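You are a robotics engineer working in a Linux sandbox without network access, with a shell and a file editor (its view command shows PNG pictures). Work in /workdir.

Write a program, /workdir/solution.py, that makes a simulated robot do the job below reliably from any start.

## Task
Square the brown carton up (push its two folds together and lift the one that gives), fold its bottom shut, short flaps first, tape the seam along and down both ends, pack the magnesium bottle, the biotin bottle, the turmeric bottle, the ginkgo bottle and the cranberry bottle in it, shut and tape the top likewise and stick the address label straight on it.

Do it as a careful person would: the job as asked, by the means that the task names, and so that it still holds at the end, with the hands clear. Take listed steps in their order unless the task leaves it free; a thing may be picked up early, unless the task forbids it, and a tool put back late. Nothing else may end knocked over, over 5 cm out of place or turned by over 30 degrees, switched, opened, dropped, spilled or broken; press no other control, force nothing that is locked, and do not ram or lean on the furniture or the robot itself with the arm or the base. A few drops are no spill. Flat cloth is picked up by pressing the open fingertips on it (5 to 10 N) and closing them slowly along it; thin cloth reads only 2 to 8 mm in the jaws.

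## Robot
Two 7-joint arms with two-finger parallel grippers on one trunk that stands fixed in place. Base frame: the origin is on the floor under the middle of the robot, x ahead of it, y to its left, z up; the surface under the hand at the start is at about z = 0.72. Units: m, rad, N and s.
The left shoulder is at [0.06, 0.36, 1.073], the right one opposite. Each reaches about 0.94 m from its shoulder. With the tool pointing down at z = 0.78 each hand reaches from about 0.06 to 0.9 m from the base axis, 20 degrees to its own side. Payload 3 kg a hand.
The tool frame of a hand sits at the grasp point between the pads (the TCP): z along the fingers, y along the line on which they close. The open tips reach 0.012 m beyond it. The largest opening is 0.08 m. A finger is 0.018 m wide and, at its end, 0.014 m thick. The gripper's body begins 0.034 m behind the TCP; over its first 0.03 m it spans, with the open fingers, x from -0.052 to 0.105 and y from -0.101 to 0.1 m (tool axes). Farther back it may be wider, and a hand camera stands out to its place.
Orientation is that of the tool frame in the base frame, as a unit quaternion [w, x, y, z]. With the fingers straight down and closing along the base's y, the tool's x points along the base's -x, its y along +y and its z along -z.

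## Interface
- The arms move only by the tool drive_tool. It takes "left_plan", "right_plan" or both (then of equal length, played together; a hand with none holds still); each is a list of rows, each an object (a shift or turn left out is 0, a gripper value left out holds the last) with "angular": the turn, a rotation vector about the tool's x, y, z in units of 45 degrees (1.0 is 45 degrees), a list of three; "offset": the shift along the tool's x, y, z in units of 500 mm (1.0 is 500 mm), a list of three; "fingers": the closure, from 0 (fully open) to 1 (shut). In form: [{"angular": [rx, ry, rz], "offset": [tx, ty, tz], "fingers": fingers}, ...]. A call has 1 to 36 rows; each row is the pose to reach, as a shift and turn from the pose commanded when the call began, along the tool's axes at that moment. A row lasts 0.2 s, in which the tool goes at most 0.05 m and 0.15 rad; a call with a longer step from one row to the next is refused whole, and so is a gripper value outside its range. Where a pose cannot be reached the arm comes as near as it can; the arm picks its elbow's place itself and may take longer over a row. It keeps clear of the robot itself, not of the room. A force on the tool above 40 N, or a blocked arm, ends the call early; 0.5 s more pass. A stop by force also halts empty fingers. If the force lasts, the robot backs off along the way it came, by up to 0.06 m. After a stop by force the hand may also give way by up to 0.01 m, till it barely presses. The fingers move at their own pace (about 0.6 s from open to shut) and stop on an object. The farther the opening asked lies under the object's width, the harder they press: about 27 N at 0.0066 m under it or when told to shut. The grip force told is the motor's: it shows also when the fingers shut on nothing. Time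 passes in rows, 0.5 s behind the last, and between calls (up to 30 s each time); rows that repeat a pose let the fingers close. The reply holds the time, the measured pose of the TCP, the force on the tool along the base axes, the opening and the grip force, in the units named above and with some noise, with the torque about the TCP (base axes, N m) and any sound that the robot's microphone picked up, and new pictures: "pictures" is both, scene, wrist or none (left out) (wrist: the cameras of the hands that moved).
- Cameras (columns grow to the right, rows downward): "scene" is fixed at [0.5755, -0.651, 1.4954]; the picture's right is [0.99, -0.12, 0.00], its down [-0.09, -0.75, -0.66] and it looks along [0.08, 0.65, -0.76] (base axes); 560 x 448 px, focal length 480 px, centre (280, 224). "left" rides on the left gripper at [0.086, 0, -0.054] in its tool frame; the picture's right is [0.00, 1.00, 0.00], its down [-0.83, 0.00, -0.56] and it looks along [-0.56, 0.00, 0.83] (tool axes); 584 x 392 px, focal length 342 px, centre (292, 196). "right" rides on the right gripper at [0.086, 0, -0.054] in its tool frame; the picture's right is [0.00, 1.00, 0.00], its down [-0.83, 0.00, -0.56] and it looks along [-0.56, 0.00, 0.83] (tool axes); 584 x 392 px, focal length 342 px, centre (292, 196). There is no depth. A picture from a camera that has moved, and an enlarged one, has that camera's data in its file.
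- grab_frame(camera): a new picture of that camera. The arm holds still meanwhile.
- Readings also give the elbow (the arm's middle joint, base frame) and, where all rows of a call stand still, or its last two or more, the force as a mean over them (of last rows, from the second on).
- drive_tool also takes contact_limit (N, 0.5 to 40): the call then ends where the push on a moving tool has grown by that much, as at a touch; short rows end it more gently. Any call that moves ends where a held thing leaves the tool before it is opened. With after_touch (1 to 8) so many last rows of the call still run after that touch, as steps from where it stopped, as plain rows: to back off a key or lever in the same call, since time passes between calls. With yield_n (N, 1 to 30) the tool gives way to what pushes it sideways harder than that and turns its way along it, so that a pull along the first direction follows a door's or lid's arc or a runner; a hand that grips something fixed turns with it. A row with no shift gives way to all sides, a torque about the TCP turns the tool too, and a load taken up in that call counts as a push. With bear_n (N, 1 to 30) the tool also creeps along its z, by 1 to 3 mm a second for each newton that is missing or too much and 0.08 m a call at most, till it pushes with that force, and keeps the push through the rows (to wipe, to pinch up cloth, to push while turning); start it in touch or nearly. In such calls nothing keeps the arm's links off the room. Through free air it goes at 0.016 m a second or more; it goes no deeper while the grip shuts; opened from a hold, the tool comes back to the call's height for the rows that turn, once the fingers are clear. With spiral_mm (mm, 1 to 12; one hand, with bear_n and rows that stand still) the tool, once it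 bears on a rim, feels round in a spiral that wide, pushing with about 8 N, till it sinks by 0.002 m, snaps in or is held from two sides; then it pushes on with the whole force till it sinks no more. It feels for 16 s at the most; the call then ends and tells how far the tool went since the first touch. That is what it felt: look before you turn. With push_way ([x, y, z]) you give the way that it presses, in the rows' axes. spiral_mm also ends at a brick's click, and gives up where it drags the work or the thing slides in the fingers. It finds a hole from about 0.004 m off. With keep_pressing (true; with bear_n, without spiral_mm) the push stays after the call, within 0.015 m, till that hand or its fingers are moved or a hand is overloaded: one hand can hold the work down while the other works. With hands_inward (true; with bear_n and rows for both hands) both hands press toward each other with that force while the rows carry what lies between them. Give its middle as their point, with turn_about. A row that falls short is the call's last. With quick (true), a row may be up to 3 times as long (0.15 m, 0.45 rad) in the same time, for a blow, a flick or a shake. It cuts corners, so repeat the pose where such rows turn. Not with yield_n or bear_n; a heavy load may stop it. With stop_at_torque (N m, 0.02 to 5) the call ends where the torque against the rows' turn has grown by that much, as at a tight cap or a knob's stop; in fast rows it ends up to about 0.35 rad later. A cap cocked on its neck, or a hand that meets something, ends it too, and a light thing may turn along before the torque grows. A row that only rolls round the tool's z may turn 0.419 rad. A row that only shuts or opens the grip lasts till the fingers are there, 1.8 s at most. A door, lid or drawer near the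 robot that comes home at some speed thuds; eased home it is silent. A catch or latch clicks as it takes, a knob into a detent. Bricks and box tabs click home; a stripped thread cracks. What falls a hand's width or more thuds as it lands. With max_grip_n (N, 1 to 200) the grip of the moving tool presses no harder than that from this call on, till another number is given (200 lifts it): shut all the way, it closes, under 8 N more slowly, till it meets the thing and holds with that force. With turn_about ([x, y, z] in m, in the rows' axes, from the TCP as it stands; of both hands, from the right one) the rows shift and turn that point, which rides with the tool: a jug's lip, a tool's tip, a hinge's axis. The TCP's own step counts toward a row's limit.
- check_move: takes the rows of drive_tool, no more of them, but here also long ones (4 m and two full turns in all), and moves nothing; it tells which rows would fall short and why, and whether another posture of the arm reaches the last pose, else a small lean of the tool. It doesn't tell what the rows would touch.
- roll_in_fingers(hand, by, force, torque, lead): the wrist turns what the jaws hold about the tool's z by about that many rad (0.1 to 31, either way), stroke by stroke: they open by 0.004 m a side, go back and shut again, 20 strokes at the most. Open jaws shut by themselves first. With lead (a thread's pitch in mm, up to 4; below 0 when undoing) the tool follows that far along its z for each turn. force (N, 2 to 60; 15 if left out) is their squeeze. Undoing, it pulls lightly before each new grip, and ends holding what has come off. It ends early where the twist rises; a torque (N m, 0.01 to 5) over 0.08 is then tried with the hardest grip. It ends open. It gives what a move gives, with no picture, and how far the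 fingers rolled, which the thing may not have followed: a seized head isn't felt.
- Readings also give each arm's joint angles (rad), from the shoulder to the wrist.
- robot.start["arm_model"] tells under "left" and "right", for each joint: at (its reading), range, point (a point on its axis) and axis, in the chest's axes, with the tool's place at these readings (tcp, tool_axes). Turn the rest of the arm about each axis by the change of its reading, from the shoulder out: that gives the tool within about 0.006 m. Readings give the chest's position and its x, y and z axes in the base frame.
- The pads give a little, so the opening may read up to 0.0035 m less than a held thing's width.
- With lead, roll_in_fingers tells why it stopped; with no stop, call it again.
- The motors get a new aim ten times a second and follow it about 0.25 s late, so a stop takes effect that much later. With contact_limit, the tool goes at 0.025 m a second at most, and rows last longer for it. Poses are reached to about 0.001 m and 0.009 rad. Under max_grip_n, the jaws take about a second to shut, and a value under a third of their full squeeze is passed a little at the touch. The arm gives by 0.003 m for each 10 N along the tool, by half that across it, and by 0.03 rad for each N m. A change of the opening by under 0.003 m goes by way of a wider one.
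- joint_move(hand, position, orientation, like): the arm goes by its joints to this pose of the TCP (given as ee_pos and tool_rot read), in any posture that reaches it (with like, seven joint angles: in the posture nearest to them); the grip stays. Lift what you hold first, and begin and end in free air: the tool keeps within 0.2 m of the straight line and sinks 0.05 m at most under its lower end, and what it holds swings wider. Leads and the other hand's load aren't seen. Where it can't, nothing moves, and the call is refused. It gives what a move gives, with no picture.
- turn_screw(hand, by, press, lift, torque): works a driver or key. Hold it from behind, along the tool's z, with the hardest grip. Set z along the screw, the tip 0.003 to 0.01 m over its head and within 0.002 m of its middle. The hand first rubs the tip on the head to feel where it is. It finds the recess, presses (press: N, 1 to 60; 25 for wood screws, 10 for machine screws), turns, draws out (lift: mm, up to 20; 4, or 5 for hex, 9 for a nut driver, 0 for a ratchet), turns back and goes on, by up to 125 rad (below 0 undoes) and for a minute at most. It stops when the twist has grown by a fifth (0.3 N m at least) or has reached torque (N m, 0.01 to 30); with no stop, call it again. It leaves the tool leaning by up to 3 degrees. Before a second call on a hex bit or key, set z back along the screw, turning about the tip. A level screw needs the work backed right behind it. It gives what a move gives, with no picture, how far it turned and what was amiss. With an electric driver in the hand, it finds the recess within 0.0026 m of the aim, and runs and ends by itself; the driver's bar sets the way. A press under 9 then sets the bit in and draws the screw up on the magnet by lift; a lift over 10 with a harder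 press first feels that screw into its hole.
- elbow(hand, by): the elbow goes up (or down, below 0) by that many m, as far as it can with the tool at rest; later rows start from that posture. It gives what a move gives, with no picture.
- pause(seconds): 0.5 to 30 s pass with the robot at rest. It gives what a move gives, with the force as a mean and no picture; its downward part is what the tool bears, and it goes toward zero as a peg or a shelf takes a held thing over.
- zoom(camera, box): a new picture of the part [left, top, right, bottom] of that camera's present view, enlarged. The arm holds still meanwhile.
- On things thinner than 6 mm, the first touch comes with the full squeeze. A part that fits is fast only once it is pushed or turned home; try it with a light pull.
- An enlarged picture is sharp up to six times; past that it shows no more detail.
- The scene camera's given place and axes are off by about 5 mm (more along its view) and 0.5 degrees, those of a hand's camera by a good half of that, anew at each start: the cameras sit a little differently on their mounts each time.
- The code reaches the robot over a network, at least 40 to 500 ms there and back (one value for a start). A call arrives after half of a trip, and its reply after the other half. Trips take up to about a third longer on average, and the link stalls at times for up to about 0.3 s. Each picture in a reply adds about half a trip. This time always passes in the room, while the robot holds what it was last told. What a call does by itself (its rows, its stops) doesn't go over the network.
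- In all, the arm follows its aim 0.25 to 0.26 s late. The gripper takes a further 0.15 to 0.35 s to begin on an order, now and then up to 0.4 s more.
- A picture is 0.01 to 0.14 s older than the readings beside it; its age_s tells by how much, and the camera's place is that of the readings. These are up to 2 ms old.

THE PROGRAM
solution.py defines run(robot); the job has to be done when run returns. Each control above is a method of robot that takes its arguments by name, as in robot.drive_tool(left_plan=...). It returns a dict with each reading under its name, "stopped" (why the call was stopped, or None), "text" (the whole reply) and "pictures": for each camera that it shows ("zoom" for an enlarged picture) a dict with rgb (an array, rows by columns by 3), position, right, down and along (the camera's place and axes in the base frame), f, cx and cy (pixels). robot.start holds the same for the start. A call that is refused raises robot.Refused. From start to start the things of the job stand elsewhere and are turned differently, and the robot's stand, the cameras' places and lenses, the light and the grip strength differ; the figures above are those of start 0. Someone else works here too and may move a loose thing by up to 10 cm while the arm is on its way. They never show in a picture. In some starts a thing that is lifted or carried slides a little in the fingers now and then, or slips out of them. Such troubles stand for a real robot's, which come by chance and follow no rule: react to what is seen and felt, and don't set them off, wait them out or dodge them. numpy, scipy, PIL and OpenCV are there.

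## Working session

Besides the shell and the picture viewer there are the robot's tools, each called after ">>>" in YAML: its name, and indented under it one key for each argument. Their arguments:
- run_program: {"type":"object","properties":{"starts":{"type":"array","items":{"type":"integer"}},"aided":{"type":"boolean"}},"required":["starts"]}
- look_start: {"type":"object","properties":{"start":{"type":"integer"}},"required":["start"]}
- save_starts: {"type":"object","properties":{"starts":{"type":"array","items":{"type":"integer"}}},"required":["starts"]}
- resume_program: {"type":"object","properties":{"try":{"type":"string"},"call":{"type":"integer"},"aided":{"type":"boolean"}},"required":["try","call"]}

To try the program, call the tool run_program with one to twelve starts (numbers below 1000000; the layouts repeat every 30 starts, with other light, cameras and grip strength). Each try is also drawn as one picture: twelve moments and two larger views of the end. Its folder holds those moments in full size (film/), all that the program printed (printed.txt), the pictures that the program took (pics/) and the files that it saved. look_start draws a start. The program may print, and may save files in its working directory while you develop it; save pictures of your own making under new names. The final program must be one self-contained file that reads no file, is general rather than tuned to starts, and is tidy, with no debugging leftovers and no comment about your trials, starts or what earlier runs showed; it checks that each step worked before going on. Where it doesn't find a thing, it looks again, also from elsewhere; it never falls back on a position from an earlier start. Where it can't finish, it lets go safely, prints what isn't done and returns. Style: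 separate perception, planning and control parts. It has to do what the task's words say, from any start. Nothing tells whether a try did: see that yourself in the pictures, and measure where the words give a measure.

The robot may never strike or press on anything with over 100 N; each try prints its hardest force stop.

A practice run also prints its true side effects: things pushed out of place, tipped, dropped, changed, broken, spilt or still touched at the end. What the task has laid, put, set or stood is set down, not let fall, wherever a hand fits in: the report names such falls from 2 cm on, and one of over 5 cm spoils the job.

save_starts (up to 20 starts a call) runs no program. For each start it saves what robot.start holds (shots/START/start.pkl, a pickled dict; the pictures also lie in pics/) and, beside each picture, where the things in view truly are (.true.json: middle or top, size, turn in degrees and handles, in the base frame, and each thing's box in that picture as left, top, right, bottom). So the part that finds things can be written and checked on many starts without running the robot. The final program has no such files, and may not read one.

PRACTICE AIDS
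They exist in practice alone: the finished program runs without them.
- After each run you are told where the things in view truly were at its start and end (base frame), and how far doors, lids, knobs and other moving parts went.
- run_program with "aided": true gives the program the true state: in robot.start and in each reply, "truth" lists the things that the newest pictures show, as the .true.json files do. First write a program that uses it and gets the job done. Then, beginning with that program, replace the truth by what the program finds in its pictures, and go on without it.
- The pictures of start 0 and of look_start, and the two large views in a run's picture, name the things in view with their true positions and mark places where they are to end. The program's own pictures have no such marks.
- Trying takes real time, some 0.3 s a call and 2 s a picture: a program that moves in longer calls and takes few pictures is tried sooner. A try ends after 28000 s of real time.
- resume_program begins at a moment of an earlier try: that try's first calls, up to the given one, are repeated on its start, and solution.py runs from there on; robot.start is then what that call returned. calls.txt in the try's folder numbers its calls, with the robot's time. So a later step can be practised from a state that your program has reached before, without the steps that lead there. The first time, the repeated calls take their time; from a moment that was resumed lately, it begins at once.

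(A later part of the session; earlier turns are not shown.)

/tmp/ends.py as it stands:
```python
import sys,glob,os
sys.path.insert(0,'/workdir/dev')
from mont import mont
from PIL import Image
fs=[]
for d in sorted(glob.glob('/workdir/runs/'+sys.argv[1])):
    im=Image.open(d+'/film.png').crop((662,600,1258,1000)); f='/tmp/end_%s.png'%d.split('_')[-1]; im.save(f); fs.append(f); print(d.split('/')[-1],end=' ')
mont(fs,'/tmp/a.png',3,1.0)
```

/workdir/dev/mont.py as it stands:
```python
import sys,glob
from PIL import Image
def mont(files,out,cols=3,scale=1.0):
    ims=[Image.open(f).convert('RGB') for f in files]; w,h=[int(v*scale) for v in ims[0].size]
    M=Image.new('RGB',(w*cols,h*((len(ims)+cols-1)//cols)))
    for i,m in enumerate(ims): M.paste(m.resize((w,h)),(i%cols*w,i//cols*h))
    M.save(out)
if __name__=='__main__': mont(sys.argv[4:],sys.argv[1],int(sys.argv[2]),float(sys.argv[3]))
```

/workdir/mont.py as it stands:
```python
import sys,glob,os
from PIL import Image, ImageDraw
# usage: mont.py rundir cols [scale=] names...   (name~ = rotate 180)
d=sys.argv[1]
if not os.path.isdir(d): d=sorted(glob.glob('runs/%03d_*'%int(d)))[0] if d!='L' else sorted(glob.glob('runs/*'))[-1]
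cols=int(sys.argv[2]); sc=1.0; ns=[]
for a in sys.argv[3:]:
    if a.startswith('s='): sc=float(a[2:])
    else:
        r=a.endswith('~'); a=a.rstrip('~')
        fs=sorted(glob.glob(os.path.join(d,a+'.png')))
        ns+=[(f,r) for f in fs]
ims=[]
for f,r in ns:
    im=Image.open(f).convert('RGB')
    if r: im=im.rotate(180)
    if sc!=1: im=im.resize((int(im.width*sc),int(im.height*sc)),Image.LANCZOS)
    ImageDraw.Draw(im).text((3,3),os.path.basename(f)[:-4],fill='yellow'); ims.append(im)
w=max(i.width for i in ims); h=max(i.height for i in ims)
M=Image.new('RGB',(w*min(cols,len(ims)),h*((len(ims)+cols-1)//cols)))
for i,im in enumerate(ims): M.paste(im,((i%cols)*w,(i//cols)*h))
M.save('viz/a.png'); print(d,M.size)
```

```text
truly, at the start (base frame, m): brown carton middle [0.701, -0.097, 0.722], turned -100.0 degrees; magnesium bottle middle [0.617, 0.143, 0.764], turned -88.0 degrees; brown carton inside top [0.652, -0.088, 0.798], turned -100.0 degrees; biotin bottle middle [0.625, 0.22, 0.758], turned -115.0 degrees; turmeric bottle middle [0.733, 0.113, 0.763], turned -68.0 degrees; ginkgo bottle middle [0.73, 0.216, 0.761], turned -88.0 degrees; cranberry bottle middle [0.838, 0.04, 0.762], turned -92.0 degrees; address label middle [0.936, 0.243, 0.795], turned -58.0 degrees; brown carton back bottom flap middle [0.584, -0.229, 0.731], turned to 0.0 degrees (shut 90.0, open 0.0); brown carton front bottom flap middle [0.609, -0.081, 0.722], turned to 0.0 degrees (shut 90.0, open 0.0); brown carton left bottom flap middle [0.618, -0.052, 0.728], turned to 0.0 degrees (shut 90.0, open 0.0); brown carton back wall middle [0.677, -0.244, 0.731], turned to 178.0 degrees (shut 90.0, open 0.0); probiotic pack middle [0.665, 0.88, 0.767], turned -96.0 degrees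; crossbar middle [0.68, 0.665, 0.731], turned -88.0 degrees; brown carton left wall middle [0.706, -0.067, 0.728], turned to 2.0 degrees (shut 90.0, open 0.0); brown carton back top flap middle [0.769, -0.26, 0.731], turned to 0.0 degrees (shut 90.0, open 0.0)
truly, at the end (base frame, m): brown carton middle [0.625, -0.039, 0.777], turned 1.0 degrees; address label middle [0.626, -0.142, 0.835], turned -89.0 degrees; brown carton left top flap middle [0.56, -0.115, 0.829], turned to 89.9 degrees (shut 90.0, open 0.0); brown carton back top flap middle [0.632, -0.155, 0.833], turned to 90.2 degrees (shut 90.0, open 0.0); brown carton front top flap middle [0.625, -0.078, 0.833], turned to 90.2 degrees (shut 90.0, open 0.0); brown carton left wall middle [0.522, -0.117, 0.777], turned to 87.5 degrees (shut 90.0, open 0.0); brown carton back wall middle [0.633, -0.193, 0.777], turned to 92.5 degrees (shut 90.0, open 0.0); brown carton right top flap middle [0.697, -0.117, 0.829], turned to 89.9 degrees (shut 90.0, open 0.0); brown carton front bottom flap middle [0.625, -0.078, 0.722], turned to 90.0 degrees (shut 90.0, open 0.0); brown carton right wall middle [0.736, -0.115, 0.777], turned to 87.5 degrees (shut 90.0, open 0.0)
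truly, parts that move: brown carton back bottom flap turns from 90 (shut) to 0 (open) degrees: 0 at the start, -1.4 to 90.3 on the way, 90 at the end; brown carton front bottom flap turns from 90 (shut) to 0 (open) degrees: 0 at the start, -1.4 to 90.3 on the way, 90 at the end; brown carton left bottom flap turns from 90 (shut) to 0 (open) degrees: 0 at the start, 0 to 91.7 on the way, 89.7 at the end; brown carton back wall turns from 90 (shut) to 0 (open) degrees: 178 at the start, 45 to 178 on the way, 92.5 at the end; brown carton left wall turns from 90 (shut) to 0 (open) degrees: 2 at the start, 2 to 87.6 on the way, 87.5 at the end; brown carton back top flap turns from 90 (shut) to 0 (open) degrees: 0 at the start, -164.8 to 90.7 on the way, 90.2 at the end; brown carton left top flap turns from 90 (shut) to 0 (open) degrees: 0 at the start, 0 to 101.1 on the way, 89.9 at the end; brown carton right top flap turns from 90 (shut) to 0 (open) degrees: -0 at the start, -0 to 102.6 on the way, 89.9 at the end
Trying again: the carton cannot be made out
Trying again: the fingers did not catch the ginkgo bottle
The carton is packed, taped and labelled.

start 245: the program ran to its end; ended at 930 s after 534 calls; force stops 0; side effects: none; picture: runs/094_start245/film.png
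truly, at the start (base frame, m): brown carton middle [0.708, -0.083, 0.722], turned -91.0 degrees; magnesium bottle middle [0.616, 0.142, 0.764], turned -96.0 degrees; brown carton inside top [0.659, -0.082, 0.798], turned -91.0 degrees; biotin bottle middle [0.671, 0.218, 0.758], turned -86.0 degrees; turmeric bottle middle [0.696, 0.104, 0.763], turned -62.0 degrees; ginkgo bottle middle [0.756, 0.234, 0.761], turned -69.0 degrees; cranberry bottle middle [0.793, 0.077, 0.762], turned -64.0 degrees; address label middle [0.912, 0.233, 0.795], turned -97.0 degrees; display hook middle [0.721, 0.363, 0.755], turned -90.0 degrees; stand post middle [0.815, 0.375, 0.809], turned -90.0 degrees; display hook middle [0.721, 0.415, 0.755], turned -90.0 degrees; display hook middle [0.721, 0.467, 0.755], turned -90.0 degrees; stand post middle [0.815, 0.455, 0.809], turned -90.0 degrees; parts holder middle [0.755, 0.415, 0.742], turned -90.0 degrees; brown carton back bottom flap middle [0.612, -0.232, 0.731], turned to 0.0 degrees (shut 90.0, open 0.0); brown carton right bottom flap middle [0.615, -0.262, 0.724], turned to -0.0 degrees (shut 90.0, open 0.0)
truly, at the end (base frame, m): brown carton middle [0.627, -0.038, 0.777], turned 0.0 degrees; address label middle [0.622, -0.144, 0.835], turned -90.0 degrees; brown carton left top flap middle [0.561, -0.113, 0.829], turned to 89.9 degrees (shut 90.0, open 0.0); brown carton front top flap middle [0.627, -0.076, 0.833], turned to 90.2 degrees (shut 90.0, open 0.0); brown carton back top flap middle [0.632, -0.153, 0.833], turned to 90.2 degrees (shut 90.0, open 0.0); brown carton left wall middle [0.523, -0.114, 0.777], turned to 87.6 degrees (shut 90.0, open 0.0); brown carton back wall middle [0.632, -0.192,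 0.777], turned to 92.4 degrees (shut 90.0, open 0.0); brown carton right top flap middle [0.698, -0.117, 0.829], turned to 89.9 degrees (shut 90.0, open 0.0); brown carton right wall middle [0.736, -0.116, 0.777], turned to 87.6 degrees (shut 90.0, open 0.0)
truly, parts that move: brown carton back bottom flap turns from 90 (shut) to 0 (open) degrees: 0 at the start, -1.4 to 90.3 on the way, 90 at the end; brown carton right bottom flap turns from 90 (shut) to 0 (open) degrees: -0 at the start, -0 to 92.1 on the way, 89.7 at the end; brown carton left bottom flap turns from 90 (shut) to 0 (open) degrees: 0 at the start, 0 to 91.8 on the way, 89.7 at the end; brown carton back wall turns from 90 (shut) to 0 (open) degrees: 178 at the start, 45 to 178 on the way, 92.4 at the end; brown carton front bottom flap turns from 90 (shut) to 0 (open) degrees: 0 at the start, -1.5 to 90.3 on the way, 90 at the end; brown carton right wall turns from 90 (shut) to 0 (open) degrees: 2 at the start, 2 to 135 on the way, 87.6 at the end; brown carton left wall turns from 90 (shut) to 0 (open) degrees: 2 at the start, 2 to 87.7 on the way, 87.6 at the end; brown carton left top flap turns from 90 (shut) to 0 (open) degrees: 0 at the start, 0 to 101.1 on the way, 89.9 at the end
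The carton is packed, taped and labelled.

start 247: the program ran to its end; ended at 1111 s after 657 calls; force stops 0; side effects: none; picture: runs/094_start247/film.png
truly, at the start (base frame, m): brown carton middle [0.744, -0.03, 0.722], turned -93.0 degrees; magnesium bottle middle [0.607, 0.13, 0.764], turned -75.0 degrees; brown carton inside top [0.694, -0.027, 0.798], turned -93.0 degrees; biotin bottle middle [0.685, 0.232, 0.758], turned -102.0 degrees; turmeric bottle middle [0.7, 0.128, 0.763], turned -59.0 degrees; ginkgo bottle middle [0.766, 0.242, 0.761], turned -114.0 degrees; cranberry bottle middle [0.824, 0.147, 0.762], turned -115.0 degrees; address label middle [0.935, 0.201, 0.795], turned -80.0 degrees; brown carton back bottom flap middle [0.643, -0.175, 0.731], turned to 0.0 degrees (shut 90.0, open 0.0); brown carton back wall middle [0.737, -0.179, 0.731], turned to 178.0 degrees (shut 90.0, open 0.0); brown carton front bottom flap middle [0.65, -0.025, 0.722], turned to 0.0 degrees (shut 90.0, open 0.0); brown carton left bottom flap middle [0.655, 0.005, 0.728], turned to 0.0 degrees (shut 90.0, open 0.0); brown carton left wall middle [0.745, 0.0, 0.728], turned to 2.0 degrees (shut 90.0, open 0.0); brown carton back top flap middle [0.83, -0.184, 0.731], turned to 0.0 degrees (shut 90.0, open 0.0); brown carton front top flap middle [0.837, -0.034, 0.722], turned to 0.0 degrees (shut 90.0, open 0.0); brown carton left top flap middle [0.835, -0.004, 0.728], turned to 0.0 degrees (shut 90.0, open 0.0)
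truly, at the end (base frame, m): brown carton middle [0.623, -0.033, 0.777], turned 2.0 degrees; address label middle [0.624, -0.139, 0.835], turned -88.0 degrees; brown carton left top flap middle [0.56, -0.111, 0.829], turned to 89.9 degrees (shut 90.0, open 0.0); brown carton front top flap middle [0.624, -0.071, 0.833], turned to 90.2 degrees (shut 90.0, open 0.0); brown carton back top flap middle [0.633, -0.148, 0.833], turned to 90.2 degrees (shut 90.0, open 0.0); brown carton left wall middle [0.522, -0.114, 0.777], turned to 87.5 degrees (shut 90.0, open 0.0); brown carton back wall middle [0.635, -0.187, 0.777], turned to 92.5 degrees (shut 90.0, open 0.0); brown carton right top flap middle [0.697, -0.109, 0.829], turned to 89.9 degrees (shut 90.0, open 0.0); brown carton right wall middle [0.736, -0.106, 0.777], turned to 87.5 degrees (shut 90.0, open 0.0)
truly, parts that move: brown carton back bottom flap turns from 90 (shut) to 0 (open) degrees: 0 at the start, -1.4 to 90.3 on the way, 90 at the end; brown carton back wall turns from 90 (shut) to 0 (open) degrees: 178 at the start, 45 to 178 on the way, 92.5 at the end; brown carton front bottom flap turns from 90 (shut) to 0 (open) degrees: 0 at the start, -1.5 to 90.3 on the way, 90 at the end; brown carton left bottom flap turns from 90 (shut) to 0 (open) degrees: 0 at the start, 0 to 91.4 on the way, 89.7 at the end; brown carton left wall turns from 90 (shut) to 0 (open) degrees: 2 at the start, 2 to 87.7 on the way, 87.5 at the end; brown carton back top flap turns from 90 (shut) to 0 (open) degrees: 0 at the start, -158.6 to 90.7 on the way, 90.2 at the end; brown carton front top flap turns from 90 (shut) to 0 (open) degrees: 0 at the start, -159.7 to 90.3 on the way, 90.2 at the end; brown carton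 left top flap turns from 90 (shut) to 0 (open) degrees: 0 at the start, 0 to 101.1 on the way, 89.9 at the end
Trying again: the fingers did not catch the cranberry bottle
Trying again: stopped in row 2 (right hand): the held thing left the tool; the commanded pose is now the measured one
The carton is packed, taped and labelled.

start 249: the program ran to its end; ended at 1006 s after 570 calls; force stops 0; side effects: none; picture: runs/094_start249/film.png
truly, at the start (base frame, m): brown carton middle [0.684, -0.042, 0.722], turned -71.0 degrees; magnesium bottle middle [0.606, 0.123, 0.764], turned -65.0 degrees; brown carton inside top [0.637, -0.058, 0.798], turned -71.0 degrees; biotin bottle middle [0.704, 0.239, 0.758], turned -109.0 degrees; turmeric bottle middle [0.715, 0.125, 0.763], turned -65.0 degrees; ginkgo bottle middle [0.79, 0.197, 0.761], turned -81.0 degrees; cranberry bottle middle [0.866, 0.064, 0.762], turned -100.0 degrees; address label middle [0.913, 0.213, 0.795], turned -111.0 degrees; brown carton back bottom flap middle [0.643, -0.214, 0.731], turned to 0.0 degrees (shut 90.0, open 0.0); brown carton right bottom flap middle [0.657, -0.241, 0.724], turned to -0.0 degrees (shut 90.0, open 0.0); brown carton back wall middle [0.732, -0.184, 0.731], turned to 178.0 degrees (shut 90.0, open 0.0); brown carton front bottom flap middle [0.595, -0.072, 0.722], turned to 0.0 degrees (shut 90.0, open 0.0); brown carton left bottom flap middle [0.589, -0.043, 0.728], turned to 0.0 degrees (shut 90.0, open 0.0); brown carton right wall middle [0.742, -0.213, 0.724], turned to 2.0 degrees (shut 90.0, open 0.0); display hook middle [0.721, 0.363, 0.755], turned -90.0 degrees; brown carton left wall middle [0.674, -0.014, 0.728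], turned to 2.0 degrees (shut 90.0, open 0.0)
truly, at the end (base frame, m): brown carton middle [0.627, -0.035, 0.777], turned 0.0 degrees; address label middle [0.62, -0.141, 0.835], turned -90.0 degrees; brown carton left top flap middle [0.561, -0.111, 0.829], turned to 89.8 degrees (shut 90.0, open 0.0); brown carton back top flap middle [0.632, -0.151, 0.833], turned to 90.2 degrees (shut 90.0, open 0.0); brown carton front top flap middle [0.627, -0.073, 0.833], turned to 90.2 degrees (shut 90.0, open 0.0); brown carton left wall middle [0.523, -0.112, 0.777], turned to 88.2 degrees (shut 90.0, open 0.0); brown carton back wall middle [0.632, -0.189, 0.777], turned to 91.8 degrees (shut 90.0, open 0.0); brown carton right top flap middle [0.698, -0.113, 0.829], turned to 89.9 degrees (shut 90.0, open 0.0); brown carton right wall middle [0.736, -0.112, 0.777], turned to 88.2 degrees (shut 90.0, open 0.0)
truly, parts that move: brown carton back bottom flap turns from 90 (shut) to 0 (open) degrees: 0 at the start, -1.5 to 90.3 on the way, 90 at the end; brown carton right bottom flap turns from 90 (shut) to 0 (open) degrees: -0 at the start, -0 to 92.5 on the way, 89.7 at the end; brown carton back wall turns from 90 (shut) to 0 (open) degrees: 178 at the start, 45 to 178 on the way, 91.8 at the end; brown carton front bottom flap turns from 90 (shut) to 0 (open) degrees: 0 at the start, -1.5 to 90.3 on the way, 90 at the end; brown carton left bottom flap turns from 90 (shut) to 0 (open) degrees: 0 at the start, 0 to 91.4 on the way, 89.7 at the end; brown carton right wall turns from 90 (shut) to 0 (open) degrees: 2 at the start, 2 to 135 on the way, 88.2 at the end; brown carton left wall turns from 90 (shut) to 0 (open) degrees: 2 at the start, 2 to 88.3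 on the way, 88.2 at the end; brown carton left top flap turns from 90 (shut) to 0 (open) degrees: 0 at the start, 0 to 101.1 on the way, 89.8 at the end
Trying again: the fingers did not catch the cranberry bottle
The carton is packed, taped and labelled.

start 250: the program ran to its end; ended at 1231 s after 669 calls; force stops 0; side effects: none; picture: runs/094_start250/film.png
truly, at the start (base frame, m): brown carton middle [0.687, -0.041, 0.722], turned -99.0 degrees; magnesium bottle middle [0.629, 0.133, 0.764], turned -58.0 degrees; brown carton inside top [0.638, -0.033, 0.798], turned -99.0 degrees; biotin bottle middle [0.627, 0.226, 0.758], turned -136.0 degrees; turmeric bottle middle [0.719, 0.121, 0.763], turned -67.0 degrees; ginkgo bottle middle [0.74, 0.246, 0.761], turned -69.0 degrees; cranberry bottle middle [0.824, 0.101, 0.762], turned -102.0 degrees; address label middle [0.926, 0.249, 0.795], turned -65.0 degrees; brown carton back bottom flap middle [0.57, -0.174, 0.731], turned to 0.0 degrees (shut 90.0, open 0.0); brown carton right bottom flap middle [0.569, -0.204, 0.724], turned to -0.0 degrees (shut 90.0, open 0.0); display hook middle [0.721, 0.363, 0.755], turned -90.0 degrees; brown carton left bottom flap middle [0.603, 0.003, 0.728], turned to 0.0 degrees (shut 90.0, open 0.0); brown carton front bottom flap middle [0.594, -0.026, 0.722], turned to 0.0 degrees (shut 90.0, open 0.0); brown carton back wall middle [0.663, -0.189, 0.731], turned to 178.0 degrees (shut 90.0, open 0.0); display hook middle [0.721, 0.415, 0.755], turned -90.0 degrees; brown carton right wall middle [0.658, -0.219, 0.724], turned to 2.0 degrees (shut 90.0, open 0.0)
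truly, at the end (base frame, m): brown carton middle [0.625, -0.046, 0.777], turned 0.0 degrees; address label middle [0.621, -0.152, 0.835], turned -89.0 degrees; brown carton left top flap middle [0.56, -0.121, 0.829], turned to 89.8 degrees (shut 90.0, open 0.0); brown carton front top flap middle [0.625, -0.084, 0.833], turned to 90.2 degrees (shut 90.0, open 0.0); brown carton back top flap middle [0.632, -0.161, 0.833], turned to 90.2 degrees (shut 90.0, open 0.0); brown carton left wall middle [0.522, -0.123, 0.777], turned to 87.6 degrees (shut 90.0, open 0.0); brown carton back wall middle [0.632, -0.199, 0.777], turned to 92.4 degrees (shut 90.0, open 0.0); brown carton right top flap middle [0.697, -0.124, 0.829], turned to 89.8 degrees (shut 90.0, open 0.0); brown carton right wall middle [0.735, -0.122, 0.777], turned to 87.6 degrees (shut 90.0, open 0.0)
truly, parts that move: brown carton back bottom flap turns from 90 (shut) to 0 (open) degrees: 0 at the start, -1.5 to 90.3 on the way, 90 at the end; brown carton right bottom flap turns from 90 (shut) to 0 (open) degrees: -0 at the start, -0 to 92.1 on the way, 89.7 at the end; brown carton left bottom flap turns from 90 (shut) to 0 (open) degrees: 0 at the start, 0 to 91.3 on the way, 89.7 at the end; brown carton front bottom flap turns from 90 (shut) to 0 (open) degrees: 0 at the start, -1.5 to 90.3 on the way, 90 at the end; brown carton back wall turns from 90 (shut) to 0 (open) degrees: 178 at the start, 45 to 178 on the way, 92.4 at the end; brown carton right wall turns from 90 (shut) to 0 (open) degrees: 2 at the start, 2 to 135 on the way, 87.6 at the end; brown carton left wall turns from 90 (shut) to 0 (open) degrees: 2 at the start, 2 to 87.7 on the way, 87.6 at the end; brown carton right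 top flap turns from 90 (shut) to 0 (open) degrees: -0 at the start, -0 to 102.6 on the way, 89.8 at the end
Trying again: stopped in row 9 (left hand): the held thing left the tool; the commanded pose is now the measured one
Trying again: stopped in row 8 (left hand): the held thing left the tool; the commanded pose is now the measured one
The carton is packed, taped and labelled.

start 251: the program ran to its end; ended at 945 s after 561 calls; force stops 0; side effects: none; picture: runs/094_start251/film.png
truly, at the start (base frame, m): brown carton middle [0.677, -0.1, 0.722], turned -81.0 degrees; magnesium bottle middle [0.615, 0.064, 0.764], turned -65.0 degrees; brown carton inside top [0.628, -0.108, 0.798], turned -81.0 degrees; biotin bottle middle [0.646, 0.216, 0.758], turned -135.0 degrees; turmeric bottle middle [0.698, 0.089, 0.763], turned -48.0 degrees; ginkgo bottle middle [0.733, 0.191, 0.761], turned -85.0 degrees; cranberry bottle middle [0.857, 0.082, 0.762], turned -120.0 degrees; address label middle [0.923, 0.215, 0.795], turned -97.0 degrees; brown carton back bottom flap middle [0.608, -0.263, 0.731], turned to 0.0 degrees (shut 90.0, open 0.0); brown carton back wall middle [0.701, -0.248, 0.731], turned to 178.0 degrees (shut 90.0, open 0.0); brown carton right bottom flap middle [0.617, -0.292, 0.724], turned to -0.0 degrees (shut 90.0, open 0.0); brown carton right wall middle [0.706, -0.278, 0.724], turned to 2.0 degrees (shut 90.0, open 0.0); brown carton back top flap middle [0.793, -0.233, 0.731], turned to 0.0 degrees (shut 90.0, open 0.0); brown carton front bottom flap middle [0.584, -0.115, 0.722], turned to 0.0 degrees (shut 90.0, open 0.0); red tape gun middle [0.738, -0.41, 0.749], turned 6.0 degrees; brown carton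 left bottom flap middle [0.583, -0.085, 0.728], turned to 0.0 degrees (shut 90.0, open 0.0)
truly, at the end (base frame, m): brown carton middle [0.623, -0.049, 0.777], turned -1.0 degrees; address label middle [0.616, -0.154, 0.835], turned -91.0 degrees; brown carton left top flap middle [0.557, -0.123, 0.829], turned to 89.9 degrees (shut 90.0, open 0.0); brown carton front top flap middle [0.623, -0.087, 0.833], turned to 90.2 degrees (shut 90.0, open 0.0); brown carton back top flap middle [0.628, -0.164, 0.833], turned to 90.2 degrees (shut 90.0, open 0.0); brown carton left wall middle [0.519, -0.124, 0.777], turned to 87.4 degrees (shut 90.0, open 0.0); brown carton back wall middle [0.628, -0.202, 0.777], turned to 92.6 degrees (shut 90.0, open 0.0); brown carton right top flap middle [0.694, -0.128, 0.829], turned to 89.9 degrees (shut 90.0, open 0.0); brown carton front bottom flap middle [0.623, -0.087, 0.722], turned to 90.0 degrees (shut 90.0, open 0.0); brown carton right wall middle [0.733, -0.127, 0.777], turned to 87.4 degrees (shut 90.0, open 0.0)
truly, parts that move: brown carton back bottom flap turns from 90 (shut) to 0 (open) degrees: 0 at the start, -1.4 to 90.3 on the way, 90 at the end; brown carton back wall turns from 90 (shut) to 0 (open) degrees: 178 at the start, 45 to 178 on the way, 92.6 at the end; brown carton right bottom flap turns from 90 (shut) to 0 (open) degrees: -0 at the start, -0 to 91.8 on the way, 89.7 at the end; brown carton right wall turns from 90 (shut) to 0 (open) degrees: 2 at the start, 2 to 135 on the way, 87.4 at the end; brown carton back top flap turns from 90 (shut) to 0 (open) degrees: 0 at the start, -159.7 to 90.7 on the way, 90.2 at the end; brown carton front bottom flap turns from 90 (shut) to 0 (open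) degrees: 0 at the start, -1.5 to 90.3 on the way, 90 at the end; brown carton left bottom flap turns from 90 (shut) to 0 (open) degrees: 0 at the start, 0 to 91.2 on the way, 89.7 at the end; brown carton left wall turns from 90 (shut) to 0 (open) degrees: 2 at the start, 2 to 88.1 on the way, 87.4 at the end
The carton is packed, taped and labelled.

start 252: the program ran to its end; ended at 1100 s after 589 calls; force stops 1, the hardest at 40 N; side effects: none; picture: runs/094_start252/film.png
truly, at the start (base frame, m): brown carton middle [0.698, -0.077, 0.722], turned -80.0 degrees; magnesium bottle middle [0.602, 0.113, 0.764], turned -71.0 degrees; brown carton inside top [0.649, -0.086, 0.798], turned -80.0 degrees; biotin bottle middle [0.634, 0.194, 0.758], turned -108.0 degrees; turmeric bottle middle [0.697, 0.091, 0.763], turned -67.0 degrees; ginkgo bottle middle [0.734, 0.205, 0.761], turned -122.0 degrees; cranberry bottle middle [0.856, 0.098, 0.762], turned -89.0 degrees; address label middle [0.932, 0.233, 0.795], turned -90.0 degrees; brown carton back bottom flap middle [0.632, -0.241, 0.731], turned to 0.0 degrees (shut 90.0, open 0.0); brown carton back wall middle [0.724, -0.225, 0.731], turned to 178.0 degrees (shut 90.0, open 0.0); display hook middle [0.721, 0.363, 0.755], turned -90.0 degrees; red tape gun middle [0.751, -0.399, 0.749], turned 9.0 degrees; stand post middle [0.815, 0.375, 0.809], turned -90.0 degrees; display hook middle [0.721, 0.415, 0.755], turned -90.0 degrees; brown carton front bottom flap middle [0.606, -0.093, 0.722], turned to 0.0 degrees (shut 90.0, open 0.0); brown carton left bottom flap middle [0.604, -0.063, 0.728], turned to 0.0 degrees (shut 90.0, open 0.0)
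truly, at the end (base frame, m): brown carton middle [0.627, -0.047, 0.777], turned 1.0 degrees; address label middle [0.63, -0.153, 0.835], turned -90.0 degrees; brown carton left top flap middle [0.562, -0.123, 0.829], turned to 89.9 degrees (shut 90.0, open 0.0); brown carton front top flap middle [0.628, -0.085, 0.833], turned to 90.2 degrees (shut 90.0, open 0.0); brown carton back top flap middle [0.635, -0.162, 0.833], turned to 90.2 degrees (shut 90.0, open 0.0); brown carton left wall middle [0.524, -0.125, 0.777], turned to 87.6 degrees (shut 90.0, open 0.0); brown carton back wall middle [0.635, -0.2, 0.777], turned to 92.4 degrees (shut 90.0, open 0.0); brown carton right top flap middle [0.7, -0.124, 0.829], turned to 89.9 degrees (shut 90.0, open 0.0); brown carton right wall middle [0.738, -0.122, 0.777], turned to 87.6 degrees (shut 90.0, open 0.0)
truly, parts that move: brown carton back bottom flap turns from 90 (shut) to 0 (open) degrees: 0 at the start, -1.5 to 90.3 on the way, 90 at the end; brown carton back wall turns from 90 (shut) to 0 (open) degrees: 178 at the start, 45 to 178 on the way, 92.4 at the end; brown carton front bottom flap turns from 90 (shut) to 0 (open) degrees: 0 at the start, -1.5 to 90.3 on the way, 90 at the end; brown carton left bottom flap turns from 90 (shut) to 0 (open) degrees: 0 at the start, 0 to 91.5 on the way, 89.7 at the end; brown carton left wall turns from 90 (shut) to 0 (open) degrees: 2 at the start, 2 to 87.8 on the way, 87.6 at the end; brown carton left top flap turns from 90 (shut) to 0 (open) degrees: 0 at the start, 0 to 101.1 on the way, 89.9 at the end; brown carton front top flap turns from 90 (shut) to 0 (open) degrees: 0 at the start, -160.7 to 90.3 on the way, 90.2 at the end; brown carton back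 top flap turns from 90 (shut) to 0 (open) degrees: 0 at the start, -158.9 to 90.6 on the way, 90.2 at the end
Trying again: stopped in row 4 (left hand): the force on the tool passed its limit at 40 N (the readings are from after the stop); the commanded pose is now the measured one
The carton is packed, taped and labelled.

start 253: the program ran to its end; ended at 357 s after 203 calls; force stops 0; side effects: none; picture: runs/094_start253/film.png
truly, at the start (base frame, m): brown carton middle [0.735, -0.06, 0.722], turned -90.0 degrees; magnesium bottle middle [0.625, 0.125, 0.764], turned -80.0 degrees; brown carton inside top [0.685, -0.06, 0.798], turned -90.0 degrees; biotin bottle middle [0.655, 0.21, 0.758], turned -105.0 degrees; turmeric bottle middle [0.715, 0.125, 0.763], turned -65.0 degrees; ginkgo bottle middle [0.755, 0.21, 0.761], turned -90.0 degrees; cranberry bottle middle [0.805, 0.125, 0.762], turned -98.0 degrees; address label middle [0.93, 0.165, 0.795], turned -90.0 degrees; brown carton back bottom flap middle [0.641, -0.21, 0.731], turned to 0.0 degrees (shut 90.0, open 0.0); brown carton back wall middle [0.735, -0.21, 0.731], turned to 178.0 degrees (shut 90.0, open 0.0); brown carton front bottom flap middle [0.641, -0.06, 0.722], turned to 0.0 degrees (shut 90.0, open 0.0); brown carton left bottom flap middle [0.645, -0.03, 0.728], turned to 0.0 degrees (shut 90.0, open 0.0); display hook middle [0.721, 0.363, 0.755], turned -90.0 degrees; brown carton left wall middle [0.735, -0.03, 0.728], turned to 2.0 degrees (shut 90.0, open 0.0); display hook middle [0.721, 0.415, 0.755], turned -90.0 degrees; brown carton back top flap middle [0.829, -0.21, 0.731], turned to 0.0 degrees (shut 90.0, open 0.0)
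truly, at the end (base frame, m): brown carton middle [0.646, -0.043, 0.851], turned -179.0 degrees; magnesium bottle middle [0.625, 0.125, 0.764], turned -80.0 degrees; brown carton inside top [0.647, -0.12, 0.901], turned -179.0 degrees; biotin bottle middle [0.655, 0.21, 0.758], turned -105.0 degrees; turmeric bottle middle [0.715, 0.125, 0.763], turned -65.0 degrees; ginkgo bottle middle [0.755, 0.21, 0.761], turned -90.0 degrees; cranberry bottle middle [0.805, 0.125, 0.762], turned -98.0 degrees; address label middle [0.93, 0.165, 0.795], turned -90.0 degrees; brown carton front bottom flap middle [0.647, -0.073, 0.93], turned to 52.5 degrees (shut 90.0, open 0.0); brown carton right bottom flap middle [0.576, -0.122, 0.904], turned to 88.5 degrees (shut 90.0, open 0.0); brown carton left bottom flap middle [0.714, -0.118, 0.904], turned to 88.5 degrees (shut 90.0, open 0.0); brown carton back bottom flap middle [0.643, -0.166, 0.93], turned to 52.4 degrees (shut 90.0, open 0.0); brown carton right wall middle [0.538, -0.121, 0.851], turned to 88.1 degrees (shut 90.0, open 0.0); brown carton left wall middle [0.752, -0.118, 0.851], turned to 88.1 degrees (shut 90.0, open 0.0); brown carton front top flap middle [0.646, -0.044, 0.758], turned to 1.5 degrees (shut 90.0, open 0.0); brown carton back wall middle [0.644, -0.197, 0.851], turned to 91.9 degrees (shut 90.0, open 0.0)
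truly, parts that move: brown carton back bottom flap turns from 90 (shut) to 0 (open) degrees: 0 at the start, -1.4 to 90.3 on the way, 52.4 at the end; brown carton back wall turns from 90 (shut) to 0 (open) degrees: 178 at the start, 45 to 178 on the way, 91.9 at the end; brown carton front bottom flap turns from 90 (shut) to 0 (open) degrees: 0 at the start, -1.5 to 90.3 on the way, 52.5 at the end; brown carton left bottom flap turns from 90 (shut) to 0 (open) degrees: 0 at the start, 0 to 90.8 on the way, 88.5 at the end; brown carton left wall turns from 90 (shut) to 0 (open) degrees: 2 at the start, 2 to 88.1 on the way, 88.1 at the end; brown carton back top flap turns from 90 (shut) to 0 (open) degrees: 0 at the start, -2 to 2.1 on the way, 0.1 at the end; brown carton left top flap turns from 90 (shut) to 0 (open) degrees: 0 at the start, 0 to 1 on the way, 1 at the end; brown carton right wall turns from 90 (shut) to 0 (open) degrees: 2 at the start, 2 to 135 on the way, 88.1 at the end
Trying again: stopped in row 29 (right hand): the held thing left the tool; the commanded pose is now the measured one
Giving up: the tape gun is nowhere to be seen
Not done: shutting and taping the bottom; packing the magnesium bottle; packing the biotin bottle; packing the turmeric bottle; packing the ginkgo bottle; packing the cranberry bottle; shutting and taping the top; sticking the label on

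start 270: the program ran to its end; ended at 1461 s after 782 calls; force stops 0; side effects: none; picture: runs/094_start270/film.png
truly, at the start (base frame, m): brown carton middle [0.662, -0.082, 0.722], turned -72.0 degrees; magnesium bottle middle [0.618, 0.085, 0.764], turned -71.0 degrees; brown carton inside top [0.615, -0.097, 0.798], turned -72.0 degrees; biotin bottle middle [0.648, 0.242, 0.758], turned -137.0 degrees; turmeric bottle middle [0.72, 0.125, 0.763], turned -72.0 degrees; ginkgo bottle middle [0.73, 0.2, 0.761], turned -108.0 degrees; cranberry bottle middle [0.831, 0.089, 0.762], turned -123.0 degrees; address label middle [0.89, 0.228, 0.795], turned -87.0 degrees; brown carton back bottom flap middle [0.619, -0.253, 0.731], turned to 0.0 degrees (shut 90.0, open 0.0); brown carton back wall middle [0.709, -0.224, 0.731], turned to 178.0 degrees (shut 90.0, open 0.0); brown carton right bottom flap middle [0.632, -0.281, 0.724], turned to -0.0 degrees (shut 90.0, open 0.0); brown carton right wall middle [0.718, -0.253, 0.724], turned to 2.0 degrees (shut 90.0, open 0.0); display hook middle [0.721, 0.363, 0.755], turned -90.0 degrees; brown carton back top flap middle [0.798, -0.195, 0.731], turned to 0.0 degrees (shut 90.0, open 0.0); stand post middle [0.815, 0.375, 0.809], turned -90.0 degrees; display hook middle [0.721, 0.415, 0.755], turned -90.0 degrees
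truly, at the end (base frame, m): brown carton middle [0.619, -0.046, 0.777], turned 3.0 degrees; address label middle [0.62, -0.155, 0.835], turned -87.0 degrees; brown carton left top flap middle [0.557, -0.125, 0.829], turned to 89.8 degrees (shut 90.0, open 0.0); brown carton front top flap middle [0.621, -0.084, 0.833], turned to 90.2 degrees (shut 90.0, open 0.0); brown carton back top flap middle [0.631, -0.161, 0.833], turned to 90.1 degrees (shut 90.0, open 0.0); brown carton left wall middle [0.519, -0.128, 0.777], turned to 87.6 degrees (shut 90.0, open 0.0); brown carton back wall middle [0.633, -0.199, 0.777], turned to 92.4 degrees (shut 90.0, open 0.0); brown carton right top flap middle [0.694, -0.121, 0.829], turned to 89.8 degrees (shut 90.0, open 0.0); brown carton right wall middle [0.732, -0.117, 0.777], turned to 87.6 degrees (shut 90.0, open 0.0)
truly, parts that move: brown carton back bottom flap turns from 90 (shut) to 0 (open) degrees: 0 at the start, -1.5 to 90.3 on the way, 90 at the end; brown carton back wall turns from 90 (shut) to 0 (open) degrees: 178 at the start, 45 to 178 on the way, 92.4 at the end; brown carton right bottom flap turns from 90 (shut) to 0 (open) degrees: -0 at the start, -0 to 92.9 on the way, 89.7 at the end; brown carton right wall turns from 90 (shut) to 0 (open) degrees: 2 at the start, 2 to 135 on the way, 87.6 at the end; brown carton back top flap turns from 90 (shut) to 0 (open) degrees: 0 at the start, -158.4 to 90.7 on the way, 90.1 at the end; brown carton front bottom flap turns from 90 (shut) to 0 (open) degrees: 0 at the start, -1.5 to 90.3 on the way, 90 at the end; brown carton left bottom flap turns from 90 (shut) to 0 (open) degrees: 0 at the start, 0 to 90.8 on the way, 89.7 at the end; brown carton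 left wall turns from 90 (shut) to 0 (open) degrees: 2 at the start, 2 to 87.7 on the way, 87.6 at the end
Trying again: stopped in row 9 (left hand): the held thing left the tool; the commanded pose is now the measured one
Trying again: stopped in row 12 (left hand): the held thing left the tool; the commanded pose is now the measured one
The carton is packed, taped and labelled.
```

```bash
cd /workdir; cp solution.py dev/final_094.py; cmp solution.py runs/094_start270/solution.py && echo same; python3 /tmp/ends.py '094*'; cp /tmp/a.png /tmp/ends.png; mkdir -p /tmp/hold; sed -n 1,30p /tmp/chk.py
```

```text
same
094_start191 094_start215 094_start241 094_start243 094_start245 094_start247 094_start249 094_start250 094_start251 094_start252 094_start253 094_start270 import sys,glob,json,numpy as np
from PIL import Image,ImageDraw
rows=[]
for d in sorted(glob.glob('/workdir/runs/'+sys.argv[1])):
    P=sorted((f[:-5] for f in glob.glob(d+'/pics/*.json') if 'scene' not in f and 'true' not in f),key=lambda f:int(f.split('/')[-1].split('_')[0]))
    J=[json.load(open(f+'.json')) for f in P]
    k=[i for i,(f,j) in enumerate(zip(P,J)) if 'right' in f.split('/')[-1] and j['position'][0]>.8 and j['along'][0]<-.1 and abs(j['along'][1])<.15 and abs(j['position'][1]+.14)<.06]
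    looks=[i for i in range(k[0]+2,k[-1]) if 'left' in P[i].split('/')[-1] and abs(J[i]['position'][2]-1.15)<.012 and 'right' in P[i+1].split('/')[-1] and abs(J[i+1]['position'][2]-1.15)<.012]
    sel=[k[0],k[0]-1,looks[-1],k[-1],k[-1]-1]; print(d[-3:],len(k),[P[i].split('/')[-1] for i in sel])
    row=Image.new('RGB',(5*350,235))
    for n,i in enumerate(sel):
        im=Image.open(P[i]+'.png').convert('RGB')
        if n==2: im=im.crop((175,90,409,247))
        row.paste(im.resize((350,235),Image.LANCZOS),(350*n,0))
    ImageDraw.Draw(row).text((4,4),d[-3:],fill='yellow'); rows.append(row)
for part,name in ((rows[:5],'a'),(rows[5:],'b')):
    m=Image.new('RGB',(1750,235*len(part)))
    for i,r in enumerate(part): m.paste(r,(0,235*i))
    m.save('/tmp/%s.png'%name)
```

View /tmp/ends.png

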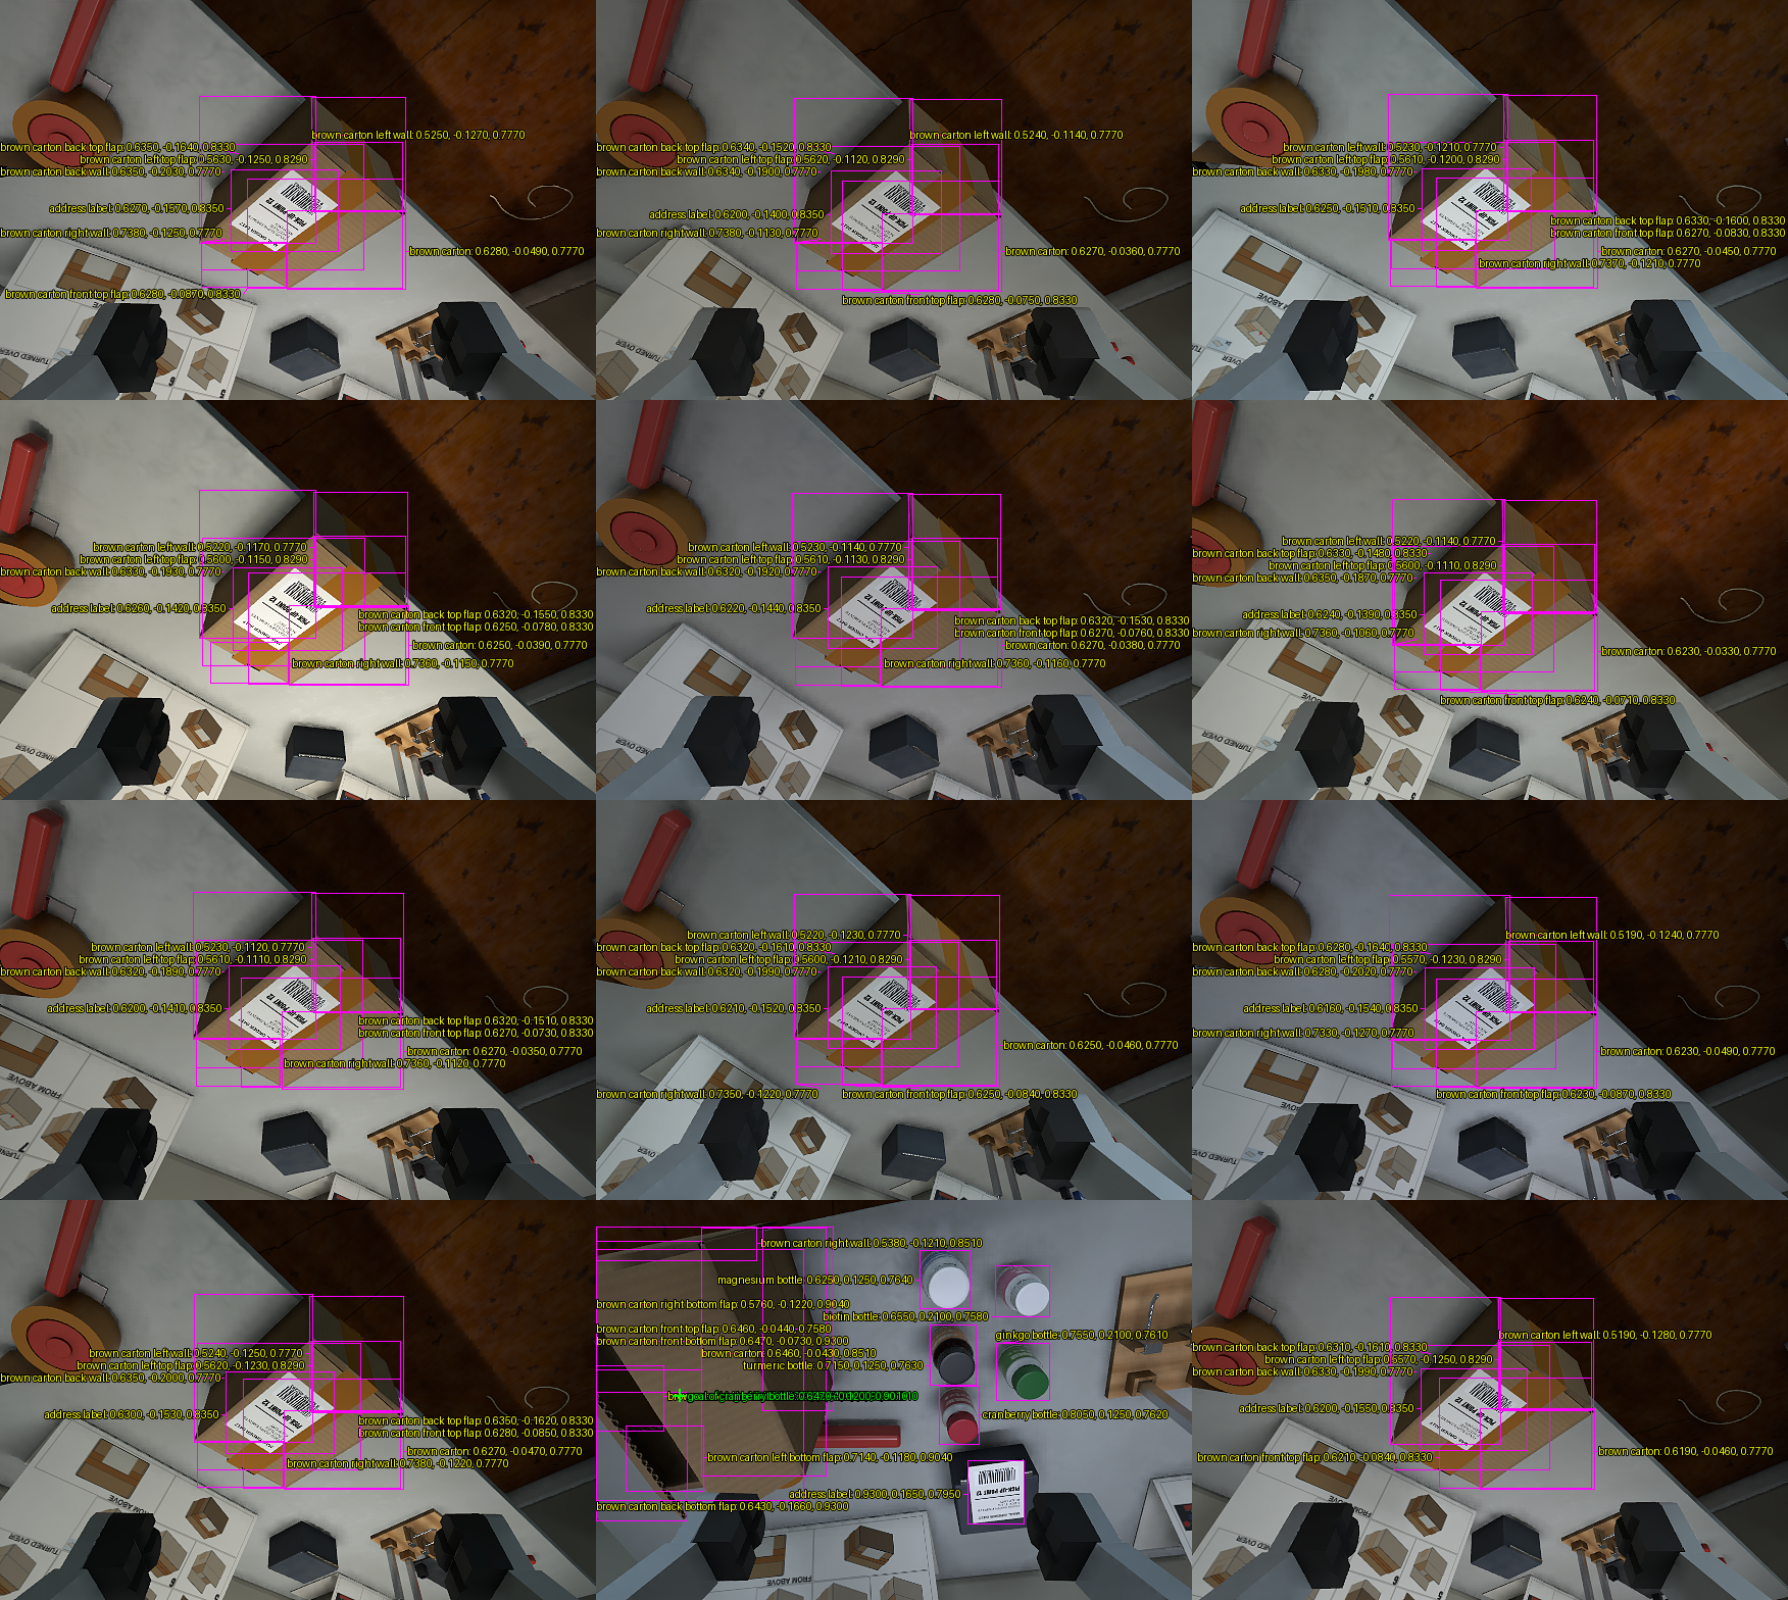

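```bash
cd /workdir; sed -i "s|^for d in sorted(glob.glob('/workdir/runs/'+sys.argv\[1\])):|for d in [d for d in sorted(glob.glob('/workdir/runs/'+sys.argv[1])) if not d.endswith('253')]:|" /tmp/chk.py; timeout 100 python3 /tmp/chk.py '094*'; python3 - <<'E'
import glob,sys
sys.path.insert(0,'/workdir/dev')
from mont import mont
p=sorted(glob.glob('/workdir/runs/094_start253/pics/*_right.png'),key=lambda f:int(f.split('/')[-1].split('_')[0]))
mont(p[-8:-4],'/tmp/c.png',2,0.9)
E
python3 dev/lint.py
```

```text
191 2 ['305_right', '304_left', '425_left', '538_right', '537_left']
215 2 ['290_right', '289_left', '411_left', '527_right', '526_left']
241 2 ['303_right', '302_left', '576_left', '690_right', '689_left']
243 2 ['289_right', '288_left', '440_left', '550_right', '549_left']
245 2 ['287_right', '286_left', '407_left', '518_right', '517_left']
247 2 ['265_right', '264_left', '552_left', '643_right', '642_left']
249 2 ['319_right', '318_left', '439_left', '555_right', '554_left']
250 2 ['268_right', '267_left', '546_left', '659_right', '658_left']
251 2 ['309_right', '308_left', '430_left', '546_right', '545_left']
252 2 ['338_right', '337_left', '457_left', '577_right', '576_left']
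270 2 ['306_right', '305_left', '664_left', '775_right', '774_left']
long lines 0 max 132
```

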